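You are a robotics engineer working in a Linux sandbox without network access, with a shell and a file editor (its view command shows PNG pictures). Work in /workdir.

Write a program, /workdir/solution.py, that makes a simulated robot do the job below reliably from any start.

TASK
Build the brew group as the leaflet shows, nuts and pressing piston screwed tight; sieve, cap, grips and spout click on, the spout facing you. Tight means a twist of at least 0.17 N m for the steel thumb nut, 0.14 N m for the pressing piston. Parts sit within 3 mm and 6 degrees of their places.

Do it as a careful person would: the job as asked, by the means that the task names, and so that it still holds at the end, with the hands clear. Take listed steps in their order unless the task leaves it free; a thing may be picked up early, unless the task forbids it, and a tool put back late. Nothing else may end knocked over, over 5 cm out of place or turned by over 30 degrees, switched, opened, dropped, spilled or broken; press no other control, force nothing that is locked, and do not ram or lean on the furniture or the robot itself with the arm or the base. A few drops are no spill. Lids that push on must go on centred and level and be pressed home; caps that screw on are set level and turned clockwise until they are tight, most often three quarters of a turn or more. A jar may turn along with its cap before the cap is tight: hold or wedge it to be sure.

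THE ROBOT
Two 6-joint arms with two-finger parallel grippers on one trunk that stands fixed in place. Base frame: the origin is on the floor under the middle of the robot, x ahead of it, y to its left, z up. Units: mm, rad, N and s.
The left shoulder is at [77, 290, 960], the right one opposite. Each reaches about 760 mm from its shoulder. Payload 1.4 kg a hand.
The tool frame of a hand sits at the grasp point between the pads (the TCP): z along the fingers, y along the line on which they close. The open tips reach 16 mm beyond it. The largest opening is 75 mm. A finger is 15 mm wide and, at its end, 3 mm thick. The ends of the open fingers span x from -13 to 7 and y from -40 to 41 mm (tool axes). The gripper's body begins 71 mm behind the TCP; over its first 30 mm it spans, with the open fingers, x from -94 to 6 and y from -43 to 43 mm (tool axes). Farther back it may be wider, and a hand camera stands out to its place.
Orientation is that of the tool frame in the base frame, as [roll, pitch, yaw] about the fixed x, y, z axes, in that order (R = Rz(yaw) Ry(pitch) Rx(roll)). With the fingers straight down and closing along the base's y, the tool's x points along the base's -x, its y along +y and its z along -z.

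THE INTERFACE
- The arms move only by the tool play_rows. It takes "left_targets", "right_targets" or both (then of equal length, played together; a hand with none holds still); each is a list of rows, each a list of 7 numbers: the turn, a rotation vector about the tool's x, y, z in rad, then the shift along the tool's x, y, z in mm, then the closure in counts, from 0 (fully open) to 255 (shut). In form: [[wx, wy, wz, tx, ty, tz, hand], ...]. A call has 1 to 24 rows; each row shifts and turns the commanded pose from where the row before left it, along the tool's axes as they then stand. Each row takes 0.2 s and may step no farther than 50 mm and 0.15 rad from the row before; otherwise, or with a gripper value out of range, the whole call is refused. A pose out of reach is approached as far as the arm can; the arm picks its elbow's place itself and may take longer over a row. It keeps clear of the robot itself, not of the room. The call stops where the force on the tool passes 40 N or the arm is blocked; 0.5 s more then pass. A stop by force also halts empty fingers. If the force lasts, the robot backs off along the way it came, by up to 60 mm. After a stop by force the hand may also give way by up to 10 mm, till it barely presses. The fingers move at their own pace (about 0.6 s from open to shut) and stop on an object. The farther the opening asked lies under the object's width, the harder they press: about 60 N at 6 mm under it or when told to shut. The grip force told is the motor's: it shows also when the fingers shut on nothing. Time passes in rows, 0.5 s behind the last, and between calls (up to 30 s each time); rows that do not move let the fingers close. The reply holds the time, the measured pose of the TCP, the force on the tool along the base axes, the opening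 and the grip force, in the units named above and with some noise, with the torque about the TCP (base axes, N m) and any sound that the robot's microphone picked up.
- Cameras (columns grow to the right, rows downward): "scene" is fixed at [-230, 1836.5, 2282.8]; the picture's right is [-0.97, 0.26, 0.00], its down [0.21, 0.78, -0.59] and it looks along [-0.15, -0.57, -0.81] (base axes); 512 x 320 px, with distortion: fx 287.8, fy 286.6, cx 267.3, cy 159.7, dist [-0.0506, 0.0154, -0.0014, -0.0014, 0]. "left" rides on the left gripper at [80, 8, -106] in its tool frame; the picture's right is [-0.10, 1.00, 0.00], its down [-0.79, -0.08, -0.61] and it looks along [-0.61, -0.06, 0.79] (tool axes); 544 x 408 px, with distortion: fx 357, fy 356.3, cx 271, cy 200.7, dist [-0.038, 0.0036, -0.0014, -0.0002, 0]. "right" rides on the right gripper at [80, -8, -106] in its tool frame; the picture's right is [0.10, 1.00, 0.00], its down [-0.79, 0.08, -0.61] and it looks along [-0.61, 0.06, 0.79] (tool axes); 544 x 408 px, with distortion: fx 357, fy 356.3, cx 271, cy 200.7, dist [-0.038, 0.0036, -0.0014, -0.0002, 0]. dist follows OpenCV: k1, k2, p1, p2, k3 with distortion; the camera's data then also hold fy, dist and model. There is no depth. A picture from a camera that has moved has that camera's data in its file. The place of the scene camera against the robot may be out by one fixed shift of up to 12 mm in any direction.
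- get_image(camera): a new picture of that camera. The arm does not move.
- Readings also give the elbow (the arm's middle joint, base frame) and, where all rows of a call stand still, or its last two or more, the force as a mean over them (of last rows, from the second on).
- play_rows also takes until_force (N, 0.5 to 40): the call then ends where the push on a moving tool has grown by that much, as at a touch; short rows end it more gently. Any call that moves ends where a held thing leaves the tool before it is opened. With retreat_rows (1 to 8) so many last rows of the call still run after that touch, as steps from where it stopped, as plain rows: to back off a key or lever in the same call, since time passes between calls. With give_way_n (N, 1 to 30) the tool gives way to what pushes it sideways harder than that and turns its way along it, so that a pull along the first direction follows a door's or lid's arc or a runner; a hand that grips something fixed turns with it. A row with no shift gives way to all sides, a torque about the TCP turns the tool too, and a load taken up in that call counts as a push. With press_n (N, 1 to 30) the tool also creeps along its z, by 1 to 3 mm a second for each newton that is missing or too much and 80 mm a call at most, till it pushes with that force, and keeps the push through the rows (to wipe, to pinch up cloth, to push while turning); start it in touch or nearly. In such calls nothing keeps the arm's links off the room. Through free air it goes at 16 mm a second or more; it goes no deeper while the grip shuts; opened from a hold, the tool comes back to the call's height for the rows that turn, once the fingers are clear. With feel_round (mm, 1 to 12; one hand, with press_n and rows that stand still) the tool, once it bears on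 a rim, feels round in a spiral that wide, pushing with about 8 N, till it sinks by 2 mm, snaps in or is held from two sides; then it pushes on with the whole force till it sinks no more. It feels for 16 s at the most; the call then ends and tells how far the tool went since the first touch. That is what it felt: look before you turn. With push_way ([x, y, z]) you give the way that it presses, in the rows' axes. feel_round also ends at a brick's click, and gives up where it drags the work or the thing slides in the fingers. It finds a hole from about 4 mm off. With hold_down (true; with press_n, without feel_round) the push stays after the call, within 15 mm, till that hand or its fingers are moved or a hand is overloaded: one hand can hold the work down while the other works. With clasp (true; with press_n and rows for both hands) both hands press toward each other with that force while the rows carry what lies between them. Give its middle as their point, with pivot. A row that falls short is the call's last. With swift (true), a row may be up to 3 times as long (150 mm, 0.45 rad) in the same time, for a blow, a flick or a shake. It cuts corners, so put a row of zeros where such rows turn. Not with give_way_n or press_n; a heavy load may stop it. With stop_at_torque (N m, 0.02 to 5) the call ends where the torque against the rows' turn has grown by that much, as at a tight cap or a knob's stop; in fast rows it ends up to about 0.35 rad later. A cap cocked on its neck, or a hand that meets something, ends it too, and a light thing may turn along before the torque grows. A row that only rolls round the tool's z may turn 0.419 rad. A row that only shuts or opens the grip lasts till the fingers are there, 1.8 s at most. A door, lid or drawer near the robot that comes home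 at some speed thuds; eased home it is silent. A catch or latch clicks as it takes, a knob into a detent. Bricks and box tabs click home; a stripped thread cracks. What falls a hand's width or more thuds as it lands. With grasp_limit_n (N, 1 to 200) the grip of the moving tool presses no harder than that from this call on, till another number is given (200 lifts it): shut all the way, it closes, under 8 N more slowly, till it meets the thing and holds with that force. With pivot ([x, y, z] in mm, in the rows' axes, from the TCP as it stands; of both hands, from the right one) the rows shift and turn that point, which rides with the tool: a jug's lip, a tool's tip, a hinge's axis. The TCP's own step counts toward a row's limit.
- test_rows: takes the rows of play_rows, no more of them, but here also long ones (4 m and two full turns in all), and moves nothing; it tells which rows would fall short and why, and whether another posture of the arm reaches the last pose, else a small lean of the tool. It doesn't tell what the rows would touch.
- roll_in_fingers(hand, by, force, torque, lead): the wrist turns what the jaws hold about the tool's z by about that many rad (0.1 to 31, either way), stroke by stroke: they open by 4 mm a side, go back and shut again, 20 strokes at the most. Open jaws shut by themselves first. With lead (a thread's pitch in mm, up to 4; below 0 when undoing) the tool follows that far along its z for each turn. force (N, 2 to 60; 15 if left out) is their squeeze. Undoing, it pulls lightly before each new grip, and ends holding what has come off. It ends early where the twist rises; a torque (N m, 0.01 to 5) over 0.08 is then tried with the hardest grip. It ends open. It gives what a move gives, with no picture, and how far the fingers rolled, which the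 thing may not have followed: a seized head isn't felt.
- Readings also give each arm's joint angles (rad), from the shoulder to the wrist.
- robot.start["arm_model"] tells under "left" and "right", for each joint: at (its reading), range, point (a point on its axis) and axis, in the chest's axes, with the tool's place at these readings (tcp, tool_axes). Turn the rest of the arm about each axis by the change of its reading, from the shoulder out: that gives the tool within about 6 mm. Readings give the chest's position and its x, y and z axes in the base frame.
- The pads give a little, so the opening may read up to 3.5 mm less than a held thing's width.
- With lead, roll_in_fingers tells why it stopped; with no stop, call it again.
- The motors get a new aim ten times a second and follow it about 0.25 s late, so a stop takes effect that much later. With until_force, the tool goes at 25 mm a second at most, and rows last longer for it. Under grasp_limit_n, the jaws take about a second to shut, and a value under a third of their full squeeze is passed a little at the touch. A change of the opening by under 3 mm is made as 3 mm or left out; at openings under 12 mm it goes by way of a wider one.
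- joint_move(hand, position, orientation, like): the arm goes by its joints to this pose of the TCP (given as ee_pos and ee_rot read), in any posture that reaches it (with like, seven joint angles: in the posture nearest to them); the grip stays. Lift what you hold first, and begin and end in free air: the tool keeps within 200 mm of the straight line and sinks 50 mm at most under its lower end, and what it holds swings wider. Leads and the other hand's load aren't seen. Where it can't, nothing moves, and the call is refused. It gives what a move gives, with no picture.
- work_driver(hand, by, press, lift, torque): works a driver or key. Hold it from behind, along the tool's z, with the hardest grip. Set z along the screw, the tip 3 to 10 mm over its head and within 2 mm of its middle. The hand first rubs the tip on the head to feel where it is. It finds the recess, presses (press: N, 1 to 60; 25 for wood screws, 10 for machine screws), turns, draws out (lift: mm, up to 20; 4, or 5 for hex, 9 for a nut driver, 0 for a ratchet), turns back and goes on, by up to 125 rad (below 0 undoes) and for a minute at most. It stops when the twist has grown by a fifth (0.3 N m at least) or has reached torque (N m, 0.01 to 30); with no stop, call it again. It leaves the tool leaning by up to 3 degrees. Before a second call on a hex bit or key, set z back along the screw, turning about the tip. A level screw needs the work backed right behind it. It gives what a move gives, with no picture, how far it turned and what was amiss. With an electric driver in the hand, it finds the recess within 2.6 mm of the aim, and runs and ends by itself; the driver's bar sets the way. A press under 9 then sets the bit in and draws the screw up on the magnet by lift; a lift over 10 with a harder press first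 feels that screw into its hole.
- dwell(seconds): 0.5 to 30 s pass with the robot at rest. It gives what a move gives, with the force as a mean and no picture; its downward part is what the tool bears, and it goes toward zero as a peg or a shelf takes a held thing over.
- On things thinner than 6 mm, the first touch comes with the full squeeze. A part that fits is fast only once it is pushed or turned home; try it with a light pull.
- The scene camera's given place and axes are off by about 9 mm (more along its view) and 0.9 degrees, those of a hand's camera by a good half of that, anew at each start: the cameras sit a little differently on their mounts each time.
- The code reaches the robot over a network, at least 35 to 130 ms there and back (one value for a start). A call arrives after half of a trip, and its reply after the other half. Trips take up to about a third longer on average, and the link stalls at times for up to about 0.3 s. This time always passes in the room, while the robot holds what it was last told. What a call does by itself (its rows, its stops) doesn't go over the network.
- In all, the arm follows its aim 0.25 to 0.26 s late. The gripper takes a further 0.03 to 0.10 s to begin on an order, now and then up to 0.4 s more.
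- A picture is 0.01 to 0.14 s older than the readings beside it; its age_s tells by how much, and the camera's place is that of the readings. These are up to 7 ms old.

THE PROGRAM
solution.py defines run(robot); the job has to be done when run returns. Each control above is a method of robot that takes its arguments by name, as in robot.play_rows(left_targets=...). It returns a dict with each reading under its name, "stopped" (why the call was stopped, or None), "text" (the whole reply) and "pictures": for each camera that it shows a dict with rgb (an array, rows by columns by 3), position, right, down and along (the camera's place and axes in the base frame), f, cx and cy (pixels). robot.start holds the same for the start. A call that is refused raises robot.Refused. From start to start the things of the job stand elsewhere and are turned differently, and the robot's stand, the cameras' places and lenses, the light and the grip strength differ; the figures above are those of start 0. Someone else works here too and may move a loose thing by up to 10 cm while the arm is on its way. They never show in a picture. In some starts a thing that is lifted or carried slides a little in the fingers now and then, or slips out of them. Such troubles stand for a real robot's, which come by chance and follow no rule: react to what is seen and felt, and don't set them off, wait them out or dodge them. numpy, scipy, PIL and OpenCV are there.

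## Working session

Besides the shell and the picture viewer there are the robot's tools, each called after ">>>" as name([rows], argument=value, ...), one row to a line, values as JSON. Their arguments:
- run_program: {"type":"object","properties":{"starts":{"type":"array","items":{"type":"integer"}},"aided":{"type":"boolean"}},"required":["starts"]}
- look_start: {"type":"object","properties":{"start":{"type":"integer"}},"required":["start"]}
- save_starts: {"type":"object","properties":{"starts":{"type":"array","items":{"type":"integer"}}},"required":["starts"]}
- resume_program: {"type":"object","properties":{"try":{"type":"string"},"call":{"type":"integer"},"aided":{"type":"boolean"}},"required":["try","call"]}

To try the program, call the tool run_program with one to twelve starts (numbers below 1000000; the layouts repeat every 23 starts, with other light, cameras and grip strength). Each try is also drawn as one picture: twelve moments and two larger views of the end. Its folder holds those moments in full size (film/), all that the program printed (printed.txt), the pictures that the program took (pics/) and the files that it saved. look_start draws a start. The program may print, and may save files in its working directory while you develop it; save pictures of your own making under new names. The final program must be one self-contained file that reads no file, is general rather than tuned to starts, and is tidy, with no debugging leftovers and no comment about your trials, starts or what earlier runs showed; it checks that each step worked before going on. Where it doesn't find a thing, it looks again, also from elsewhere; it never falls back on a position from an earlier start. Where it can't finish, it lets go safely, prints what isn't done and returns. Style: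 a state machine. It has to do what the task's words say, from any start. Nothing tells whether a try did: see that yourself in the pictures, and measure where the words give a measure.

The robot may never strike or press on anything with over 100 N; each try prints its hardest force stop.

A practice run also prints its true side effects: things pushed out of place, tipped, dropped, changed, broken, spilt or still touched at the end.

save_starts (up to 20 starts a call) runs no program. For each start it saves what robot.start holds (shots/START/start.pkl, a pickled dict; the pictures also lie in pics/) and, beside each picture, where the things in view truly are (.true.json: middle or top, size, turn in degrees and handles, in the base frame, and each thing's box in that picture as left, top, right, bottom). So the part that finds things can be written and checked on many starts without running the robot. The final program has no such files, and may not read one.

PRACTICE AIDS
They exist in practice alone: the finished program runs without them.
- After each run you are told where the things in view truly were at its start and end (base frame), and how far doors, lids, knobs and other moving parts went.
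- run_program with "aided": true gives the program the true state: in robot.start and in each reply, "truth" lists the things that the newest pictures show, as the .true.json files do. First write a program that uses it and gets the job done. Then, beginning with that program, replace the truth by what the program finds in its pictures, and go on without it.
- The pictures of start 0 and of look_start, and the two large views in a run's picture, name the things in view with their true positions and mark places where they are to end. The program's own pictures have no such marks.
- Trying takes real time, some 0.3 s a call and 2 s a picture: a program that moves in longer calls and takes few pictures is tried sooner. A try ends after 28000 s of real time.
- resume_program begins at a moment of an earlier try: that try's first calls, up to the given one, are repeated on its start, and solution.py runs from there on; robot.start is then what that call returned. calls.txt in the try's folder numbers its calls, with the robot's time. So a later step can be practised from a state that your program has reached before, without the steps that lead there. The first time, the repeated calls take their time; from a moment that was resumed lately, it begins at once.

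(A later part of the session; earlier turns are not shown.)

```bash
cd /workdir && wc -l src/* && cat src/n_job.py
```

```text
   102 src/a_base.py
   220 src/b_solid.py
    50 src/c1_gripper.py
   152 src/c2_parts.py
    36 src/c3_steps.py
   216 src/d_vision.py
    72 src/e_kinematics.py
   311 src/f_arm.py
    60 src/g_bench.py
   203 src/h_eyes.py
   288 src/i_find.py
   141 src/j_space.py
   262 src/k_grasp.py
    53 src/l_drag.py
    50 src/l_screw.py
   590 src/m_worker.py
   230 src/n_job.py
    82 src/z_dev.py
  3118 total
# ---------------------------------------------------------------- the job, as a state machine

SQUEEZE = {"piston ring": 12}
PATIENCE = 16  # how often a state may be entered for one step


class Job:
    """Each state is a method that gives the name of the next one."""

    def __init__(self, robot):
        self.worker, self.steps, self.state = Worker(robot), list(STEPS), "survey"
        self.thing, self.move, self.seat, self.side_views = None, None, None, []
        self.visits, self.faults = collections.Counter(), []

    def run(self):
        while self.state:
            trace_state(self)
            self.visits[self.state] += 1
            try:
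                self.state = getattr(self, self.state)() if self.visits[self.state] <= PATIENCE else "finish"
            except (Trouble, self.worker.body.robot.Refused) as trouble:
                print("Trouble: %s." % trouble)
                self.state = "survey" if self.state == "survey" else "recover"

    def survey(self):
        self.worker.take_stock(self.steps)
        return "choose"

    def search(self):
        if self.visits["search"] > 5:
            return "finish"
        self.worker.search(self.steps)
        return "choose"

    def stand(self, step):
        """Where the base is to stand for a step: near the robot, but at first with room for the pin in front of it."""
        bench = self.worker.bench
        ahead = 464 if step.kind in ("ejector piston", "locking pin") else np.clip(bench.near_edge + 42, 366, 385)
        middle = np.mean([board.T[1, 3] for board in bench.boards])
        return standing(ahead, middle - np.clip(middle, -15, 15), TABLE, -np.pi / 2)

    def base_is_placed(self):
        stand = self.stand(self.steps[0])
        leeway = [30, 24, 12 * DEG] if stand[0, 3] > 400 else [16, 11, 3.5 * DEG]
        return (abs(offset(stand, self.worker.base.T)[[0, 1, 5]]) < leeway).all()

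    def handling(self, thing):
        step = next(step for step in self.steps[:1] + STEPS if step.kind == thing.kind)
        seat = self.stand(step) @ step.seat if self.state == "clear_way" else self.worker.seat_of(step)
        return Handling(self.worker.arms, self.worker.bench, thing, step, seat)

    def lane(self, points):
        """How far points are from the way of the base to its last stand."""
        corners = [T[:2, 3] for T in (self.worker.base.T, self.stand(self.steps[0]), self.stand(self.steps[-1]))]
        line = np.linspace(corners[:2], corners[1:], 8).reshape(-1, 2)
        return np.linalg.norm(points[..., None, :2] - line, axis=-1).min(-1)

    def clear_way(self):
        worker = self.worker
        for thing in worker.loose:
            cloud = thing.cloud
            if (self.lane(cloud) < np.where(worker.bench.ground(cloud) > TABLE, 0, 145)).any():
                if not worker.inspect(thing):
                    continue
                allowed = self.lane(PLAN) > 190 + thing.solid.radius
                if move := self.handling(thing).detour(allowed):
                    if worker.take(thing, move):
                        worker.put_down(move)
                    return "clear_way"
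        return "place_base"

    def place_base(self):
        self.worker.look_at_base()
        if self.base_is_placed():
            return "choose"
        self.worker.drag_base(self.stand(self.steps[0]))
        return "place_base"

    def choose(self):
        if not self.steps:
            return "face"
        if len(self.worker.built) < 3 and not self.base_is_placed():
            return "clear_way"
        parts = [thing for thing in self.worker.loose if thing.kind == self.steps[0].kind]
        if not parts:
            return "search"
        self.thing = min(parts, key=lambda thing: np.linalg.norm(thing.middle - self.worker.base.middle))
        return "fetch"

    def fetch(self):
        worker, thing = self.worker, self.thing
        racked = any(np.linalg.norm((T - thing.T)[:3, 3]) < 5 for T in worker.bench.racked(thing.kind))
        if (self.visits["fetch"] > 1 or not racked) and not worker.inspect(thing):
            return "search"
        self.move, direct = self.handling(thing).next_move()
        trace_move(self.move, direct)
        if self.move is None:
            raise Trouble("the %s cannot be picked up" % thing.kind)
        if not worker.take(thing, self.move):
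            return "fetch"
        if direct:
            self.side_views, worker.body.snapped = [], False
            return "present"
        worker.put_down(self.move)
        return "fetch"

    def present(self):
        self.seat = self.worker.present(self.move.arm, self.steps[0], self.move.goal, self.side_views)
        return "insert"

    def insert(self):
        worker, step, arm = self.worker, self.steps[0], self.move.arm
        if worker.insert(arm, step, self.seat):
            return "release"
        worker.withdraw(arm, step, self.seat)
        return "present" if self.visits["insert"] % 3 else "recover"

    def release(self):
        worker, step, arm = self.worker, self.steps[0], self.move.arm
        height = worker.short_of(arm, self.seat) if step.torque else 0
        worker.built[self.thing] = step
        if step.torque:
            worker.run_on(arm)
        worker.unhand(arm, self.thing, self.move.grasp.width)
        self.thing.T = worker.seat_of(step) @ shift(z=height) @ self.move.goal
        return "check"

    def check(self):
        """Looks at the part just placed; from elsewhere too, if it does not seem to sit right."""
        worker, step, thing = self.worker, self.steps[0], self.thing
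        due = thing.T
        for elsewhere in (thing.kind == "piston ring" or any(map(worker.parked, worker.arms)), True):
            thing.T = due
            shots = worker.fresh_views(thing) if elsewhere else worker.glances()
            score, twist = worker.misfit(thing, shots)
            low = twist[2] < 2.2 + (step.proud if step.torque else 0)
            tilt = np.linalg.norm(twist[3:5 if thing.kind == "spout" else 6])
            if score > 0.25 and low and np.linalg.norm(twist[:2]) < 2.5 and tilt < 5 * DEG:
                if step.press and not worker.body.snapped:
                    return "regrip" if self.visits["regrip"] < 6 else self.put_up_with("has not clicked")
                return "screw" if step.torque else "face" if thing.kind == "spout" else "done"
            if thing.kind == "piston ring" and score > 0.35 and tilt > 9 * DEG:
                break
        if score > 0.3:
            remedy = "tamp" if thing.kind == "piston ring" else "regrip"
            return remedy if self.visits[remedy] < 7 else self.put_up_with("does not sit right")
        del worker.built[thing]
        return "search"

    def tamp(self):
        self.worker.tamp(self.thing)
        self.thing.T = self.worker.seat_of(self.steps[0])
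        return "check"

    def face(self):
        """The spout swivels at a touch: sees that it faces the robot, once it is on and again at the end."""
        worker = self.worker
        spout = next(thing for thing in worker.built if thing.kind == "spout")
        score, twist = worker.misfit(spout, worker.fresh_views(spout))
        if score < FOUND or abs(twist[5]) > 3 * DEG:
            if self.visits["face"] < 6:
                if score > FOUND:
                    worker.swivel(spout, -twist[5].clip(-1, 1))
                return "face"
            self.faults += ["The spout is not seen to face the robot."] * (not self.steps)
        return "done" if self.steps else "finish"

    def regrip(self):
        """Takes a part again that is in its seat but not home."""
        worker, arm, thing = self.worker, self.move.arm, self.thing
        hold = self.move._replace(grasp=self.move.grasp._replace(T=inv(arm.in_hand)), opening=self.move.grasp.width + 2 * LET_GO)
        tool = thing.T @ hold.grasp.T
        if arm.leeway(arm.joints_for(tool)) < 0.04 or abs(tool[2, 1]) > 0.14:
            tool = pose(apply(tool, PAD[:3, 3]), (self.seat @ hold.grasp.T)[:3, :3]) @ inv(PAD)
        worker.travel(arm, arm.joints_for(shift(z=22) @ tool), hold.opening)
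        if not worker.close_on(thing, hold, tool):
            return "check"
        del worker.built[thing]
        return "insert"

    def screw(self):
        worker, step = self.worker, self.steps[0]
        tight = worker.screw(self.thing, step)
        if tight:
            self.thing.T = worker.seat_of(step) @ shift(z=1)
        score, twist = worker.misfit(self.thing, worker.glances())
        if score < 0.25 or np.linalg.norm(twist[:2]) > 4:
            return "check"
        if tight and twist[2] < 3.2:
            return "done"
        return "screw" if self.visits["screw"] < 10 else self.put_up_with("is not tight")

    def put_up_with(self, fault):
        self.faults.append("The %s %s." % (self.thing.kind, fault))
        return "done"

    def done(self):
        self.steps.pop(0)
        self.thing, self.seat = None, None
        self.visits.clear()
        return "choose"

    def recover(self):
        """Frees both hands, and finds the base again."""
        worker = self.worker
        for arm in worker.arms:
            worker.body.rest(arm)
            if arm.held and self.seat is not None and worker.short_of(arm, self.seat) < self.steps[0].depth + 5:
                worker.withdraw(arm, self.steps[0], self.seat)
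            elif not arm.held and arm.closure == 255:
                worker.let_go(arm, arm.width + 10, 25)
        worker.look_at_base()
        for arm in worker.arms:
            if arm.held:
                arm.held.T = arm.tool @ arm.in_hand
                worker.put_down(self.handling(arm.held).to_bench() or self.handling(arm.held).anyhow())
        return "check" if self.thing in worker.built else "choose"

    def finish(self):
        """Lays down what is still held, takes the hands clear and tells what is not done."""
        worker = self.worker
        for arm in 2 * worker.arms if worker.bench else ():
            with contextlib.suppress(Trouble, worker.body.robot.Refused):
                if arm.held:
                    worker.put_down(self.handling(arm.held).anyhow())
                worker.park(arm)
        self.faults += ["The %s is not fitted." % step.kind for step in self.steps]
        print("\n".join(self.faults) or "The brew group is built.")
```

```bash
cd /workdir && cat src/m_worker.py
```

```text
# ---------------------------------------------------------------- skills: moving, looking, taking and fitting

SURVEY = {  # x, y, z, heading, pitch, lean
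    "left": ((270, 540, 970, -40, 5, -5), (310, 480, 940, -20, 10, -15), (410, 550, 940, -50, 15, 5),
             (470, 370, 940, 90, 10, 0), (500, 410, 1000, -40, 15, 10), (440, 330, 940, -40, 15, -10),
             (310, 310, 940, -40, 15, -15), (500, 120, 940, -30, 15, -15), (400, 20, 940, -70, 15, 0)),
    "right": ((300, -440, 940, 50, 5, 10), (370, -420, 940, 30, 10, 15), (490, -370, 940, 90, -30, 0),
              (520, -280, 970, 30, 15, 0), (420, -240, 940, -40, 10, 0), (310, -260, 940, 30, 15, 15),
              (420, -280, 940, 50, 15, 10), (450, -120, 940, 90, 5, 0), (360, 50, 940, 40, 15, 15))}
CLOSE_UPS = ((0, -85, -75, 60), (0, -85, 75, 25), (0, 85, 75, 50), (0, 85, -75, 30), (1, -85, 95, 45))  # board, x, y, elevation
IN_FINGERS = sigmas((1.0, 0.2, 1.0), (1.0, 3.0, 1.0))
SLID = sigmas((5, 0, 5), (0, 20, 0))
PLAY = sigmas(0.15, 0.2)


class Worker:
    def __init__(self, robot):
        self.body = Body(robot)
        self.arms = list(self.body.arms.values())
        self.bench, self.base, self.built = None, None, {}
        self.drag_force = 4.0

    # -- moving

    def space(self, arm, but=None):
        return Space(arm, self.bench, but, [self.body.other(arm)])

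    def travel(self, arm, goal, width=None):
        """Takes an arm to a posture; the other arm makes room if it has to."""
        other = self.body.other(arm)
        if not self.parked(other):
            crowded = self.space(arm).clearance(goal) < min(Space(arm, self.bench).clearance(goal), 5)
            if not crowded and self.reach(arm, goal, width, patient=np.allclose(goal, parking(arm))):
                return
            self.reach(other, parking(other))
        if not self.reach(arm, goal, width):
            raise Trouble("no free way for the %s arm" % arm.hand)

    def reach(self, arm, goal, width=None, patient=True):
        """Takes an arm to a posture on a free way. Tells whether it got there."""
        before = arm.width
        change = width is not None and abs(width - before) > 3
        early = change and self.space(arm).clearance(arm.q, width) > 8
        arm.width = width if early else before
        way, arm.width = self.space(arm).path(goal, patient), before
        if way is None or not self.body.follow(arm, way, 30 if len(way) > 1 else 40, width if early else None):
            return False
        if change and not early:
            self.body.grip(arm, width)
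        return (abs(offset(arm.pose_at(goal), arm.tool)) < sigmas(16, 4)).all()

    def make_room(self, arm, tool):
        """Parks the other arm if it is too near a tool pose."""
        other, q = self.body.other(arm), arm.joints_for(tool)
        if min(between(arm.balls(q), other.balls(other.q)) - 20, between(arm.berth(q), other.berth(other.q))) < 7:
            self.park(other)

    def parked(self, arm):
        return abs(arm.q - parking(arm)).max() < 0.1

    def park(self, arm):
        if not self.parked(arm):
            self.travel(arm, parking(arm))

    # -- looking

    def survey(self):
        """Pictures of the whole bench from well above it; each time from somewhat other places."""
        shots = []
        for arm in self.arms:
            for k, (*place, heading, pitch, lean) in enumerate(SURVEY[arm.hand]):
                elsewhere = standing(*RANDOM.normal(0, [20, 20, 0, 0.15]) * bool(self.bench))
                goal = arm.joints_for(hand_pose(place, heading * DEG, pitch * DEG, lean * DEG) @ elsewhere).clip(*JOINT_RANGE)
                if not self.bench:
                    self.body.follow(arm, [goal], width={0: 75, 1: 45, 2: 14}.get(k))
                elif self.space(arm).clearance(goal) > 12:
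                    self.travel(arm, goal, 14)
                shots.append(self.body.look(arm))
            self.park(arm) if self.bench else self.body.follow(arm, [parking(arm)])
        return shots

    def adjust(self, shots, sightings):
        calibrate(self.arms, [sighting for sighting in sightings if sighting.count > 20])
        for shot in shots:
            shot.locate()

    def register(self, shots, boards, spread, reaches):
        """Fits the arms' errors and the places of the boards and the base to the edges in some pictures."""
        things, landmarks = self.bench.things if self.bench else [], boards + [self.base] * bool(self.base)
        sightings = [Sighting(shot, landmark, things, spread, reaches) for shot in shots for landmark in landmarks]
        self.adjust(shots, [sighting for sighting in sightings if sighting.support > 0.35])
        self.bench = Bench(boards, *colour_plan(shots, "table"), things)

    def take_stock(self, steps):
        """Calibrates the cameras and the arms on the boards and the base, and finds the parts."""
        self.bench = self.base = None
        for arm in self.arms:
            self.body.rest(arm)
            self.body.follow(arm, [parking(arm)])
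        shots = self.survey()
        for arm in self.arms:
            own = [shot for shot in shots if shot.arm is arm]
            fit_mount(arm, own[:2] + own[4::2])
            arm.tint = table_tint([shot.picture for shot in own])
        self.adjust(shots, [])
        boards = rough_boards(shots)
        for reach in (50, 25, 10):
            self.adjust(shots, [Sighting(shot, board, [], sigmas(8, 3), (reach, reach), ColourPicture(shot, ["wood"], ["table"]))
                                for shot in shots for board in boards])
        self.register(shots, boards, sigmas(8, 3), (5, 4, 3, 2))
        self.base = Thing("base", self.find_base(shots))
        self.bench.things = [self.base]
        self.register(shots, boards, sigmas(8, 3), (4, 3, 2, 1.5))
        self.register(shots, boards, sigmas(8, 3), (3, 2, 1.5, 1.5))
        self.find_parts(shots, steps)
        shots += self.close_ups()
        self.register(shots, boards, sigmas(5, 0.5), (8, 6, 4, 3, 2))
        self.register(shots, boards, sigmas(8, 3), (3, 2, 1.5, 1.5))
        for thing in self.find_parts(shots, steps):
            self.bench.things.append(thing)
            if not self.inspect(thing):
                self.bench.things.remove(thing)

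    def close_ups(self):
        """Pictures of the boards from as low as the arms work."""
        shots = []
        for k, arm in enumerate(self.arms):
            for across, x, y, elevation in CLOSE_UPS:
                board = self.bench.boards[k - across]
                with contextlib.suppress(Trouble):
                    spot = apply(board.T, [(x, SIDE[arm.hand] * y, 20)])
                    shots.append(self.view_of(board, 210, [arm], shots[-1:], elevation, spot))
            self.park(arm)
        return shots

    def search(self, steps):
        """Finds the boards and the loose parts anew."""
        shots = self.survey()
        for board in self.bench.boards:
            starts = board.T, fit_by_colour(board.kind, board.T, shots)
            board.T = max((fit_thing(board.kind, T, shots, self.bench.things, LYING_FLAT) for T in starts), key=first)[1]
        self.bench = Bench(self.bench.boards, *colour_plan(shots, "table"), self.bench.things)
        self.find_parts(shots, steps)

    def find_base(self, shots, near=np.zeros(3), within=2000):
        score, T = Search(self.bench, shots, self.loose).find("base", near, within)
        if score < 0.3:
            raise Trouble("the base was not found")
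        options = T, T @ turn(Z, np.pi)
        if self.base:
            return max(options, key=lambda option: option[:3, 0] @ self.base.T[:3, 0])
        return max(options, key=lambda option: label_contrast(option, shots))

    @property
    def loose(self):
        return [thing for thing in self.bench.things if thing is not self.base and thing not in self.built]

    def find_parts(self, shots, steps):
        """Finds the parts for some steps anew. Gives those that were known before and are not found again."""
        earlier, self.bench.things = self.loose, [self.base, *self.built]
        search, lost = Search(self.bench, shots, self.bench.things), []
        queue = [(kind, False) for kind in sorted((step.kind for step in steps), key=list(PAINT).index)]
        for kind, deferred in queue:
            known = next((thing for thing in earlier if thing.kind == kind and thing not in lost
                          and all(np.linalg.norm(thing.middle - other.middle) > 12 for other in self.loose)), None)
            score, T = search.find(kind, hint=known and known.T)
            stayed = known and score > 0.28 and np.linalg.norm(Thing(kind, T).middle - known.middle) < 20
            if not (stayed or deferred) and 0.28 < score < 0.5:  # it may be another part, so those are found first
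                queue.append((kind, True))
            elif stayed or score > (FOUND if known else 0.28):
                self.bench.things.append(Thing(kind, T))
                search.add(self.bench.things[-1])
            elif known:
                lost.append(known)
            trace_thing(kind, score, T)
        return lost

    def view_of(self, thing, distance, arms, shots=(), elevation=55, points=None):
        """A picture of a thing, or of some points at it, from another side than the given ones."""
        return self.body.look(self.aim_at(thing, distance, arms, [shot.camera for shot in shots], elevation, points))

    def aim_at(self, thing, distance, arms, cameras, elevation, points=None):
        """Takes the best placed of the arms to a good view, and gives that arm."""
        points = apply(thing.T, probes(thing.kind)) if points is None else points
        screens = [other.shown() for other in self.bench.things if other is not thing and np.linalg.norm(other.middle - thing.middle) < 220]
        options = []
        for arm in arms:
            other = self.body.other(arm)
            hand = [Shown(solid, [Link(other.tool @ T)]) for solid, T in other.shapes()] if len(arms) == 1 else []
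            space = self.space(arm) if hand else Space(arm, self.bench)
            cost, goal = space.viewpoint(points, distance, cameras, elevation, screens + hand)
            options.append((cost + 0.25 * self.parked(arm) + np.linalg.norm(SHOULDERS[arm.hand] - thing.middle) / 2000, arm, goal))
        _, arm, goal = min(options, key=first)
        if goal is None:
            raise Trouble("no view of the " + thing.kind)
        if len(arms) > 1 and np.linalg.norm(self.body.other(arm).tool[:3, 3] - thing.middle) < 250:
            self.park(self.body.other(arm))
        self.travel(arm, goal, WIDEST)
        return arm

    def inspect(self, thing):
        """Takes a close look at a loose part from two sides, or more if it is unclear or not where it was."""
        shots, others = [], [other for other in self.bench.things if other is not thing]
        for extra, enough in ((0, None), (0, FOUND), (120, FOUND), (0, 0.36), (120, 0.33), (0, 0.3)):
            shots = shots[-3:] + [self.view_of(thing, 160 + 1.2 * thing.solid.radius + extra, self.arms, shots[-2:])]
            if enough:
                score, T = Search(self.bench, shots, others).find(thing.kind, thing.middle, 60 if len(shots) == 2 else 160, thing.T)
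                trace_thing(thing.kind, score, T, shots)
                if score > 0.3:
                    moved = np.linalg.norm(apply(T, thing.solid.middle) - thing.middle)
                    thing.T = T
                    if score > enough and moved < (30 if score > FOUND else 5):
                        return True
        return False

    def move_build(self, T):
        for thing in [*self.built, self.base]:
            thing.T = T @ inv(self.base.T) @ thing.T

    def measure(self, shots, holder=None, free=None):
        """Fits the build, the hands and a held part to pictures that were all taken as things now stand.

        Gives the likeness of each thing, and for each arm the change from its own reckoning to the fit.
        """
        stand = Link(self.base.T, sigmas((0.7, 0.7, 0.02), (0.01, 0.01, 0.4)))
        tools = {arm: Link(arm.tool, sigmas(0.6, 0.1)) for arm in self.arms}
        items = {self.base: Shown(self.base.solid, [stand])}
        for thing in self.built:
            spread = sigmas(2, 4) if thing is free else PLAY
            items[thing] = Shown(thing.solid, [stand, Link(inv(stand.T) @ thing.T, spread)])
        if holder:
            free = holder.held
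            items[free] = Shown(free.solid, [tools[holder], Link(PAD, IN_FINGERS), Link(inv(PAD) @ holder.in_hand)])
        views = []
        for shot in shots:
            other = self.body.other(shot.arm)
            hand = [Shown(solid, [tools[other], Link(T)], 0) for solid, T in other.shapes()]
            views.append(shot.view([*items.values(), *hand], tools[shot.arm]))
        fit(views, (7, 5, 4, 3, 2, 1.5), 300)
        if free and fit_anew(free.kind, items[free], shots, views, SLID if holder else sigmas((2, 2, 6), 7)):
            fit(views, (3, 2, 1.5), 300)
        for thing, item in items.items():
            thing.T = chained(item.links)
        if holder:
            holder.in_hand = chained(items[free].links[1:])
        trace_views(views, items[free or self.base])
        return ({thing: mean_likeness(thing.kind, item, shots, views) for thing, item in items.items()},
                {arm: tools[arm].T @ inv(arm.tool) for arm in self.arms})

    # -- the base

    def look_at_base(self):
        shots, riders = [], [Thing(thing.kind, inv(self.base.T) @ thing.T) for thing in self.built]
        for enough in (FOUND, 0.36, 0.3):
            shots.append(self.view_of(self.base, 290, [arm for arm in self.arms if not arm.held], shots))
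            found = [refit_base(self.base.T, shots, self.loose, riders)]
            if found[0][0] < FOUND and len(shots) > 1:
                with contextlib.suppress(Trouble):
                    found.append(refit_base(self.find_base(shots, self.base.middle, 200), shots, self.loose, riders))
            score, T = max(found, key=first)
            trace_thing("base", score, T)
            if score > enough:
                return self.move_build(T)
        raise Trouble("the base was not found")

    def drag_base(self, goal):
        """Takes the base by a rod, bears half its weight and slides it some way toward its goal."""
        taken = (self.bench.ground(PLAN) > TABLE) | (self.bench.room == 0) & (PLAN[..., 0] > self.bench.near_edge + 20)
        for thing in self.loose:
            taken[cells_of(thing.cloud)] = True
        room, options = depth_in(~taken) - depth_in(taken), []
        for side in (1, -1):
            way = pulls(self.base.T, goal, side, room)
            for part in (way, way[:1]):
                if found := rod_grasp(self.arms, self.bench, self.base, side, part):
                    options.append((base_error(part[-1][1], goal, room) + found[0], side, part, *found[1:]))
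                    break
< truncated lines 278-338 >
... return False
        body.line(arm, shift(z=LIFT) @ arm.tool)
        thing.T, thing.misses = arm.tool @ arm.in_hand, []
        return True

    def close_on(self, thing, move, tool):
        """Comes down on a part from just above and shuts the fingers. Tells whether they hold it as planned."""
        arm, body = move.arm, self.body
        sunk = self.space(arm).sunk(shift(z=-0.5) @ tool, move.opening)
        body.line(arm, shift(z=sunk + 0.5) @ tool, 5)
        for attempt in range(3):
            error = body.settle(arm, shift(z=sunk + 1.3 * attempt) @ tool, PAD[:3, 3], within=1.4, tries=3)
            if thing.kind == "piston ring":  # the inner finger comes to rest on the ring's peg
                body.push(arm, PAD[:3, 3], Z, 3)
            slip = offset(arm.tool, tool)
            body.grip(arm, 0, SQUEEZE.get(thing.kind, 200))
            excess = arm.width - move.grasp.width
            trace('  shut', arm.width, move.grasp.width, error, slip * [1, 1, 1, 57, 57, 57])
            if -5.5 < excess < 1.8:
                arm.held, arm.in_hand = thing, nudge(np.eye(4), slip * [1, 0, 1, 0, 1, 0]) @ inv(move.grasp.T)
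                return True
            if excess < 0 or attempt == 2:
                break
            body.grip(arm, move.opening)
        self.let_go(arm, move.opening)
        return False

    def let_go(self, arm, width, up=LIFT):
        self.body.rest(arm)
        if arm.held:
            arm.held.T, arm.held = arm.tool @ arm.in_hand, None
        self.body.line(arm, shift(z=up) @ arm.tool, 10, width)

    def put_down(self, move):
        arm, thing = move.arm, move.arm.held
        self.park(self.body.other(arm))
        tool = move.goal @ move.grasp.T
        cloud = apply(tool @ arm.in_hand, thing.solid.extremes)
        tool = shift(z=(self.bench.ground(cloud) - cloud[:, 2]).max()) @ tool
        self.travel(arm, arm.joints_for(shift(z=LIFT) @ tool))
        self.body.line(arm, shift(z=-3.5) @ tool, 7)
        self.let_go(arm, min(move.grasp.width + 16, WIDEST))

    # -- fitting

    def off_seat(self, thing, seat):
        """The twist from a seat to a built part, leaving out the turns that make no difference."""
        twists = offset(seat, thing.T @ symmetries(thing.kind, 360))
        return twists[np.linalg.norm(twists[:, 3:], axis=1).argmin()]

    def seat_of(self, step):
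        """Where a step's part belongs, given how the part that takes it stands."""
        seat = self.base.T @ step.seat
        for host, earlier in self.built.items():
            if host.kind == HOSTS.get(step.kind):
                due, mouth_ = self.base.T @ earlier.seat, apply(seat, step.depth * Z)
                seat = pose((apply(nudge(due, self.off_seat(host, due)) @ inv(due), mouth_) - mouth_) * [0.8, 0.8, 1]) @ seat
        return seat

    def present(self, arm, step, spin, earlier):
        """Holds the part over its seat and looks at both with both cameras. Gives the seat as the arm reckons it."""
        thing, other, cloud = arm.held, self.body.other(arm), arm.held.solid.cloud
        foot = cloud[cloud[:, 2] < 12]
        foot, seat = foot[::len(foot) // 30 + 1], None
        for attempt in range(4):
            tool = self.seat_of(step) @ shift(z=step.depth + 7) @ spin @ inv(arm.in_hand)
            rolled = attempt and np.linalg.norm(offset(arm.tool, tool)[3:]) > 50 * DEG
            if rolled or arm.leeway(arm.joints_for(tool), STRAIGHT_ELBOW) < 0.02:
                raise Trouble("the %s sits too far askew in the fingers" % thing.kind)
            if np.linalg.norm((tool - arm.tool)[:3, 3]) > 20:
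                self.travel(arm, arm.joints_for(pose(10 * Z + self.seat_of(step)[:3, 2] * [16, 16, 4]) @ tool))
            self.make_room(arm, tool)
            self.body.line(arm, tool, 6)
            thing.T = arm.tool @ arm.in_hand
            own = self.body.look(arm)
            if seat is not None and not self.parked(other):
                side = self.body.look(other)
            else:
                side = self.view_of(thing, 185 + thing.solid.radius / 2, [other], [own, *earlier], 25, apply(thing.T, np.r_[foot, foot - 7 * Z]))
            earlier[:] = [side]
            before, stand = arm.in_hand, self.base.T
            scores, changes = self.measure([own, side], arm)
            trace('  scores', np.array(list(scores.values())), 'hand', offset(before, arm.in_hand) * [1, 1, 1, 57, 57, 57],
                  'shift', [apply(changes[a], thing.middle) - thing.middle for a in self.arms], true_in(self.base, thing))
            if scores.pop(thing) < 0.25 - 0.04 * attempt or max(scores.values()) < 0.2:
                seat, arm.in_hand = None, before
                self.move_build(stand)
                continue
            seat = inv(changes[arm]) @ self.seat_of(step) @ spin
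            if np.linalg.norm(offset(seat, arm.tool @ arm.in_hand)[3:6 if thing.kind in NOT_ROUND else 5]) < step.askew * max(attempt, 1):
                break
        if seat is None:
            raise Trouble("the %s is not seen over its seat" % thing.kind)
        return seat

    def short_of(self, arm, seat):
        """How far the held part still is from its seat; without end if it is beside it."""
        twist = offset(seat, arm.tool @ arm.in_hand)
        return twist[2] if np.linalg.norm(twist[:2]) < 4 else np.inf

    def enter(self, arm, entry, depth):
        """Pecks with the held part round the mouth of its seat until it goes in so deep. Tells whether it did."""
        body, axis, point = self.body, entry[:3, 2], arm.in_hand[:3, 3]
        span = min(arm.held.solid.radius, 40) if arm.held.kind in NOT_ROUND else 12

        def height():
            return offset(entry, arm.tool @ arm.in_hand)[2]

        stir = 1.5
        for attempt in range(5):
            if self.short_of(arm, entry) < -depth:
                break
            spot = entry @ pose(RANDOM.normal(0, 0.25 * attempt ** 0.5, 3) * [1, 1, 0])
            error = body.settle(arm, spot @ inv(arm.in_hand), point, axis, 0.5, (1.5, 12), 7, span)
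            trace('  over', error, offset(entry, spot)[:2], offset(entry, arm.tool @ arm.in_hand) * [1, 1, 1, 57, 57, 57])
            body.advance(arm, spot @ inv(arm.in_hand), point, axis, 5.5 if axis[2] > 0.5 else 3)
            trace('  peck', offset(entry, arm.tool @ arm.in_hand) * [1, 1, 1, 57, 57, 57])
            if height() > -depth:
                landed = apply(arm.tool, point)
                body.push(arm, point, axis, 4 if axis[2] > 0.5 else 5.5, stir)
                trace('  stir', offset(entry, arm.tool @ arm.in_hand) * [1, 1, 1, 57, 57, 57], stir)
                stir *= np.interp(np.linalg.norm(apply(arm.tool, point) - landed), (0.5, 4), (1.25, 0.75))
        return self.short_of(arm, entry) < -depth

    def insert(self, arm, step, seat):
        """Works the held part into its seat. Tells whether it went in."""
        body, axis, point = self.body, seat[:3, 2], arm.in_hand[:3, 3]
        self.make_room(arm, seat @ shift(z=step.proud - 10) @ inv(arm.in_hand))
        if step.kind == "piston ring":  # it goes on as far as the finger in it lets it, and drops from there
            return self.enter(arm, seat @ shift(z=step.depth), min(apply(inv(arm.in_hand), TIP * Z)[2], 3.3) - 2)
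        if not self.enter(arm, seat @ shift(z=step.depth), 1.2 if step.press else 2.7):
            if not step.press or self.short_of(arm, seat) > step.depth + 1.5:
                return False
        if self.short_of(arm, seat) > step.proud + 5 and not step.press:
            body.line(arm, seat @ shift(z=step.proud - 3) @ inv(arm.in_hand), 6)
            trace('  slid', offset(seat, arm.tool @ arm.in_hand) * [1, 1, 1, 57, 57, 57])
        for force, stir in ((0.5 * step.press, 1.5), (step.press, 0), (1.4 * step.press, 2)) if step.press else ((4, 1), (9, 2.5), (20, 3)):
            if body.snapped if step.press else self.short_of(arm, seat) < step.proud + (1.5 if force < 10 else 3):
                return True
            body.push(arm, point, axis, force, stir)
            trace('  push', force, stir, offset(seat, arm.tool @ arm.in_hand) * [1, 1, 1, 57, 57, 57])
        return self.short_of(arm, seat) < (step.depth - 2.5 if step.press else step.proud + 6) or bool(step.press and body.snapped)

    def unhand(self, arm, thing, width):
        """Lets go of a built part, with the fingers as wide as there is room for."""
        space, widths = self.space(arm, thing), width + 2 * np.array([9, 6, LET_GO])
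        arm.held = None
        self.let_go(arm, next((w for w in widths if tightness(space, arm.tool, 22 * Z, w) > 3), widths[-1]), 22)

    def tamp(self, ring):
        """Pushes the high side of a piston ring that hangs askew down to the top of the piston, with the fingers shut."""
        body, outward = self.body, -unit(ring.T[2, 2] * ring.T[:3, 2] * [1, 1, 0])
        spot = apply(self.seat_of(self.built[ring]), 19 * Z) + 15 * outward
        choices = np.array([[hand_pose(spot, heading * DEG, pitch * DEG) @ shift(z=-TIP)]
                            for heading in range(-180, 180, 15) for pitch in (-10, 0, 10, 20)])
        (tool,), arm = handiest(self.arms, self.bench, ring, choices, 0, 0.5 * abs(choices[:, 0, :3, 1] @ outward))
        self.travel(arm, arm.joints_for(shift(z=24) @ tool), 0)
        body.line(arm, shift(z=4) @ tool, 7)
        error = body.settle(arm, shift(z=-3) @ tool, TIP * Z, Z, 1.0, (3.5, 14), 4)
        body.advance(arm, shift(z=-3) @ tool, TIP * Z, Z, 10)
        trace('  tamp', arm.hand, error, outward, tool[:3, 0], tool[:3, 2], apply(arm.tool, TIP * Z) - spot)
        self.let_go(arm, 0, 30)

    def swivel(self, spout, angle):
        """Turns the spout, and the plunger with it, by an angle."""
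        body, spot = self.body, apply(spout.T, 8 * Z)
        choices = np.array([[hand_pose(spot, yaw_of(spout.T) + heading * DEG + turned, pitch * DEG) @ shift(z=-TIP) for turned in (0, angle)]
                            for heading in (65, 90, 115, -90) for pitch in (-10, 0, 10, 20, 30)])
        (start, end), arm = handiest(self.arms, self.bench, spout, choices, 34, 0)
        self.travel(arm, arm.joints_for(shift(z=24) @ start), 34)
        body.line(arm, start, 7)
        body.settle(arm, start, PAD[:3, 3], within=1.0, tries=4)
        body.grip(arm, 0, 12)
        body.line(arm, end @ inv(start) @ arm.tool, 5)
        body.settle(arm, end, PAD[:3, 3], within=0.8, short=(-3, 3), tries=3, span=30)
        trace('  swivel', arm.hand, arm.width, offset(end, arm.tool) * [1, 1, 1, 57, 57, 57])
        self.let_go(arm, 34, 24)

    def withdraw(self, arm, step, seat):
        self.body.line(arm, seat @ shift(z=step.depth + 12) @ inv(arm.in_hand), 8)

    def misfit(self, thing, shots):
        """A built part's likeness in pictures, and the twist by which it is off its seat."""
        scores, _ = self.measure(shots, free=thing)
        twist = self.off_seat(thing, self.seat_of(self.built[thing]))
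        trace('  misfit', thing.kind, scores[thing], twist * [1, 1, 1, 57, 57, 57], true_in(self.base, thing))
        return scores[thing], twist

    def fresh_views(self, thing):
        """A picture of a built part with each hand, from other places than where they are."""
        for arm in self.arms:
            with contextlib.suppress(Trouble):
                self.aim_at(thing, 190 + thing.solid.radius, [arm], [hand.tool @ hand.mount for hand in self.arms], 35)
        return self.glances()

    def glances(self):
        """A picture with each hand that is at the build."""
        return [self.body.look(arm) for arm in [arm for arm in self.arms if not self.parked(arm)] or self.arms]

    # -- screwing

    def run_on(self, arm):
        """Turns a part that has just been set on its thread as far as the hand can, so that the thread takes."""
        thing, sweep = arm.held, [arm.tool]
        thing.T, arm.held = arm.tool @ arm.in_hand, None
        space, onward = self.space(arm, thing), pose(thing.middle) @ turn(Z, -15 * DEG) @ pose(-thing.middle)
        while len(sweep) < 10:
            q = arm.joints_for(onward @ sweep[-1])
            if arm.leeway(q) < 0.03 or space.clearance(q) < 0:
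                break
            sweep.append(onward @ sweep[-1])
        self.body.play(arm, turning(arm, sweep, 5), swift=True)
        trace('  run on', len(sweep), 'lag', (arm.aim - arm.at_ease) * 1000, 'off', offset(sweep[-1], arm.tool) * [1, 1, 1, 57, 57, 57])

    def screw(self, thing, step):
        """Turns a part down its thread with a light grip that slips in the end, then tightens it. Tells whether it is tight."""
        seat, width, body = self.seat_of(step), HOLDS[thing.kind][0][2], self.body
        arm, sweep = widest_sweep(self.arms, self.bench, thing, seat)
        if arm is None:
            raise Trouble("no hand can turn the " + thing.kind)
        self.park(body.other(arm))
        self.travel(arm, arm.joints_for(shift(z=24) @ sweep[0]), width + SCREW_PLAY)
        body.line(arm, sweep[0], 7)
        body.settle(arm, sweep[0], PAD[:3, 3], within=1.5, short=(-1.5, 2.5), tries=2)
        tight = False
        for stroke in range(8):
            body.play(arm, [width + SCREW_PLAY, *swinging_back(arm, sweep), 0] if stroke else [0], swift=True, grasp_limit_n=15)
            if abs(arm.width - width) > 4:
                break
            free = body.play(arm, turning(arm, sweep, 4), swift=True, stop_at_torque=0.2)
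            trace('  stroke', free, 'off', offset(sweep[-1], arm.tool) * [1, 1, 1, 57, 57, 57], arm.width, body.reading[arm.hand + "_ft_torque"])
            stiff = not free or abs(body.reading[arm.hand + "_ft_torque"][2]) > 0.1
            if DEV.peek: self.misfit(thing, [body.look(arm)]); trace(true_of(thing.kind, thing.middle))
            body.rest(arm)
            if (stiff or stroke == 7) and (tight := self.tighten(arm, sweep, width, step.torque)):
                break
        self.let_go(arm, width + SCREW_PLAY, 20)
        return tight

    def tighten(self, arm, sweep, width, torque):
        """Takes a part hard and twists it with more than a torque, then with about twice that. Tells whether it held out."""
        self.body.play(arm, [width + SCREW_PLAY, *swinging_back(arm, sweep, 2), 0], swift=True, grasp_limit_n=200)
        return abs(arm.width - width) < 4 and all(any(self.resists(arm, torque + more) for _ in range(2)) for more in (0.2, 0.35))

    def resists(self, arm, torque):
        """Twists what the fingers hold clockwise; some of the torque is lost in the arm. Tells whether it hardly gave way."""
        before, lag = arm.q[5], arm.resistance(arm.q)[1][5]
        twisting = jacobian(arm.hand, arm.q)[5] * -1000 * torque / STIFFNESS - lag * np.eye(6)[5]
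        self.body.play(arm, [arm.at_ease + share * twisting for share in (0.5, 1, 1, 1)])
        trace('  tighten', (arm.q[5] - before) * 1000, (arm.aim - arm.at_ease) * 1000, self.body.reading[arm.hand + "_ft_torque"], arm.width)
        return before - arm.q[5] < 0.012
```

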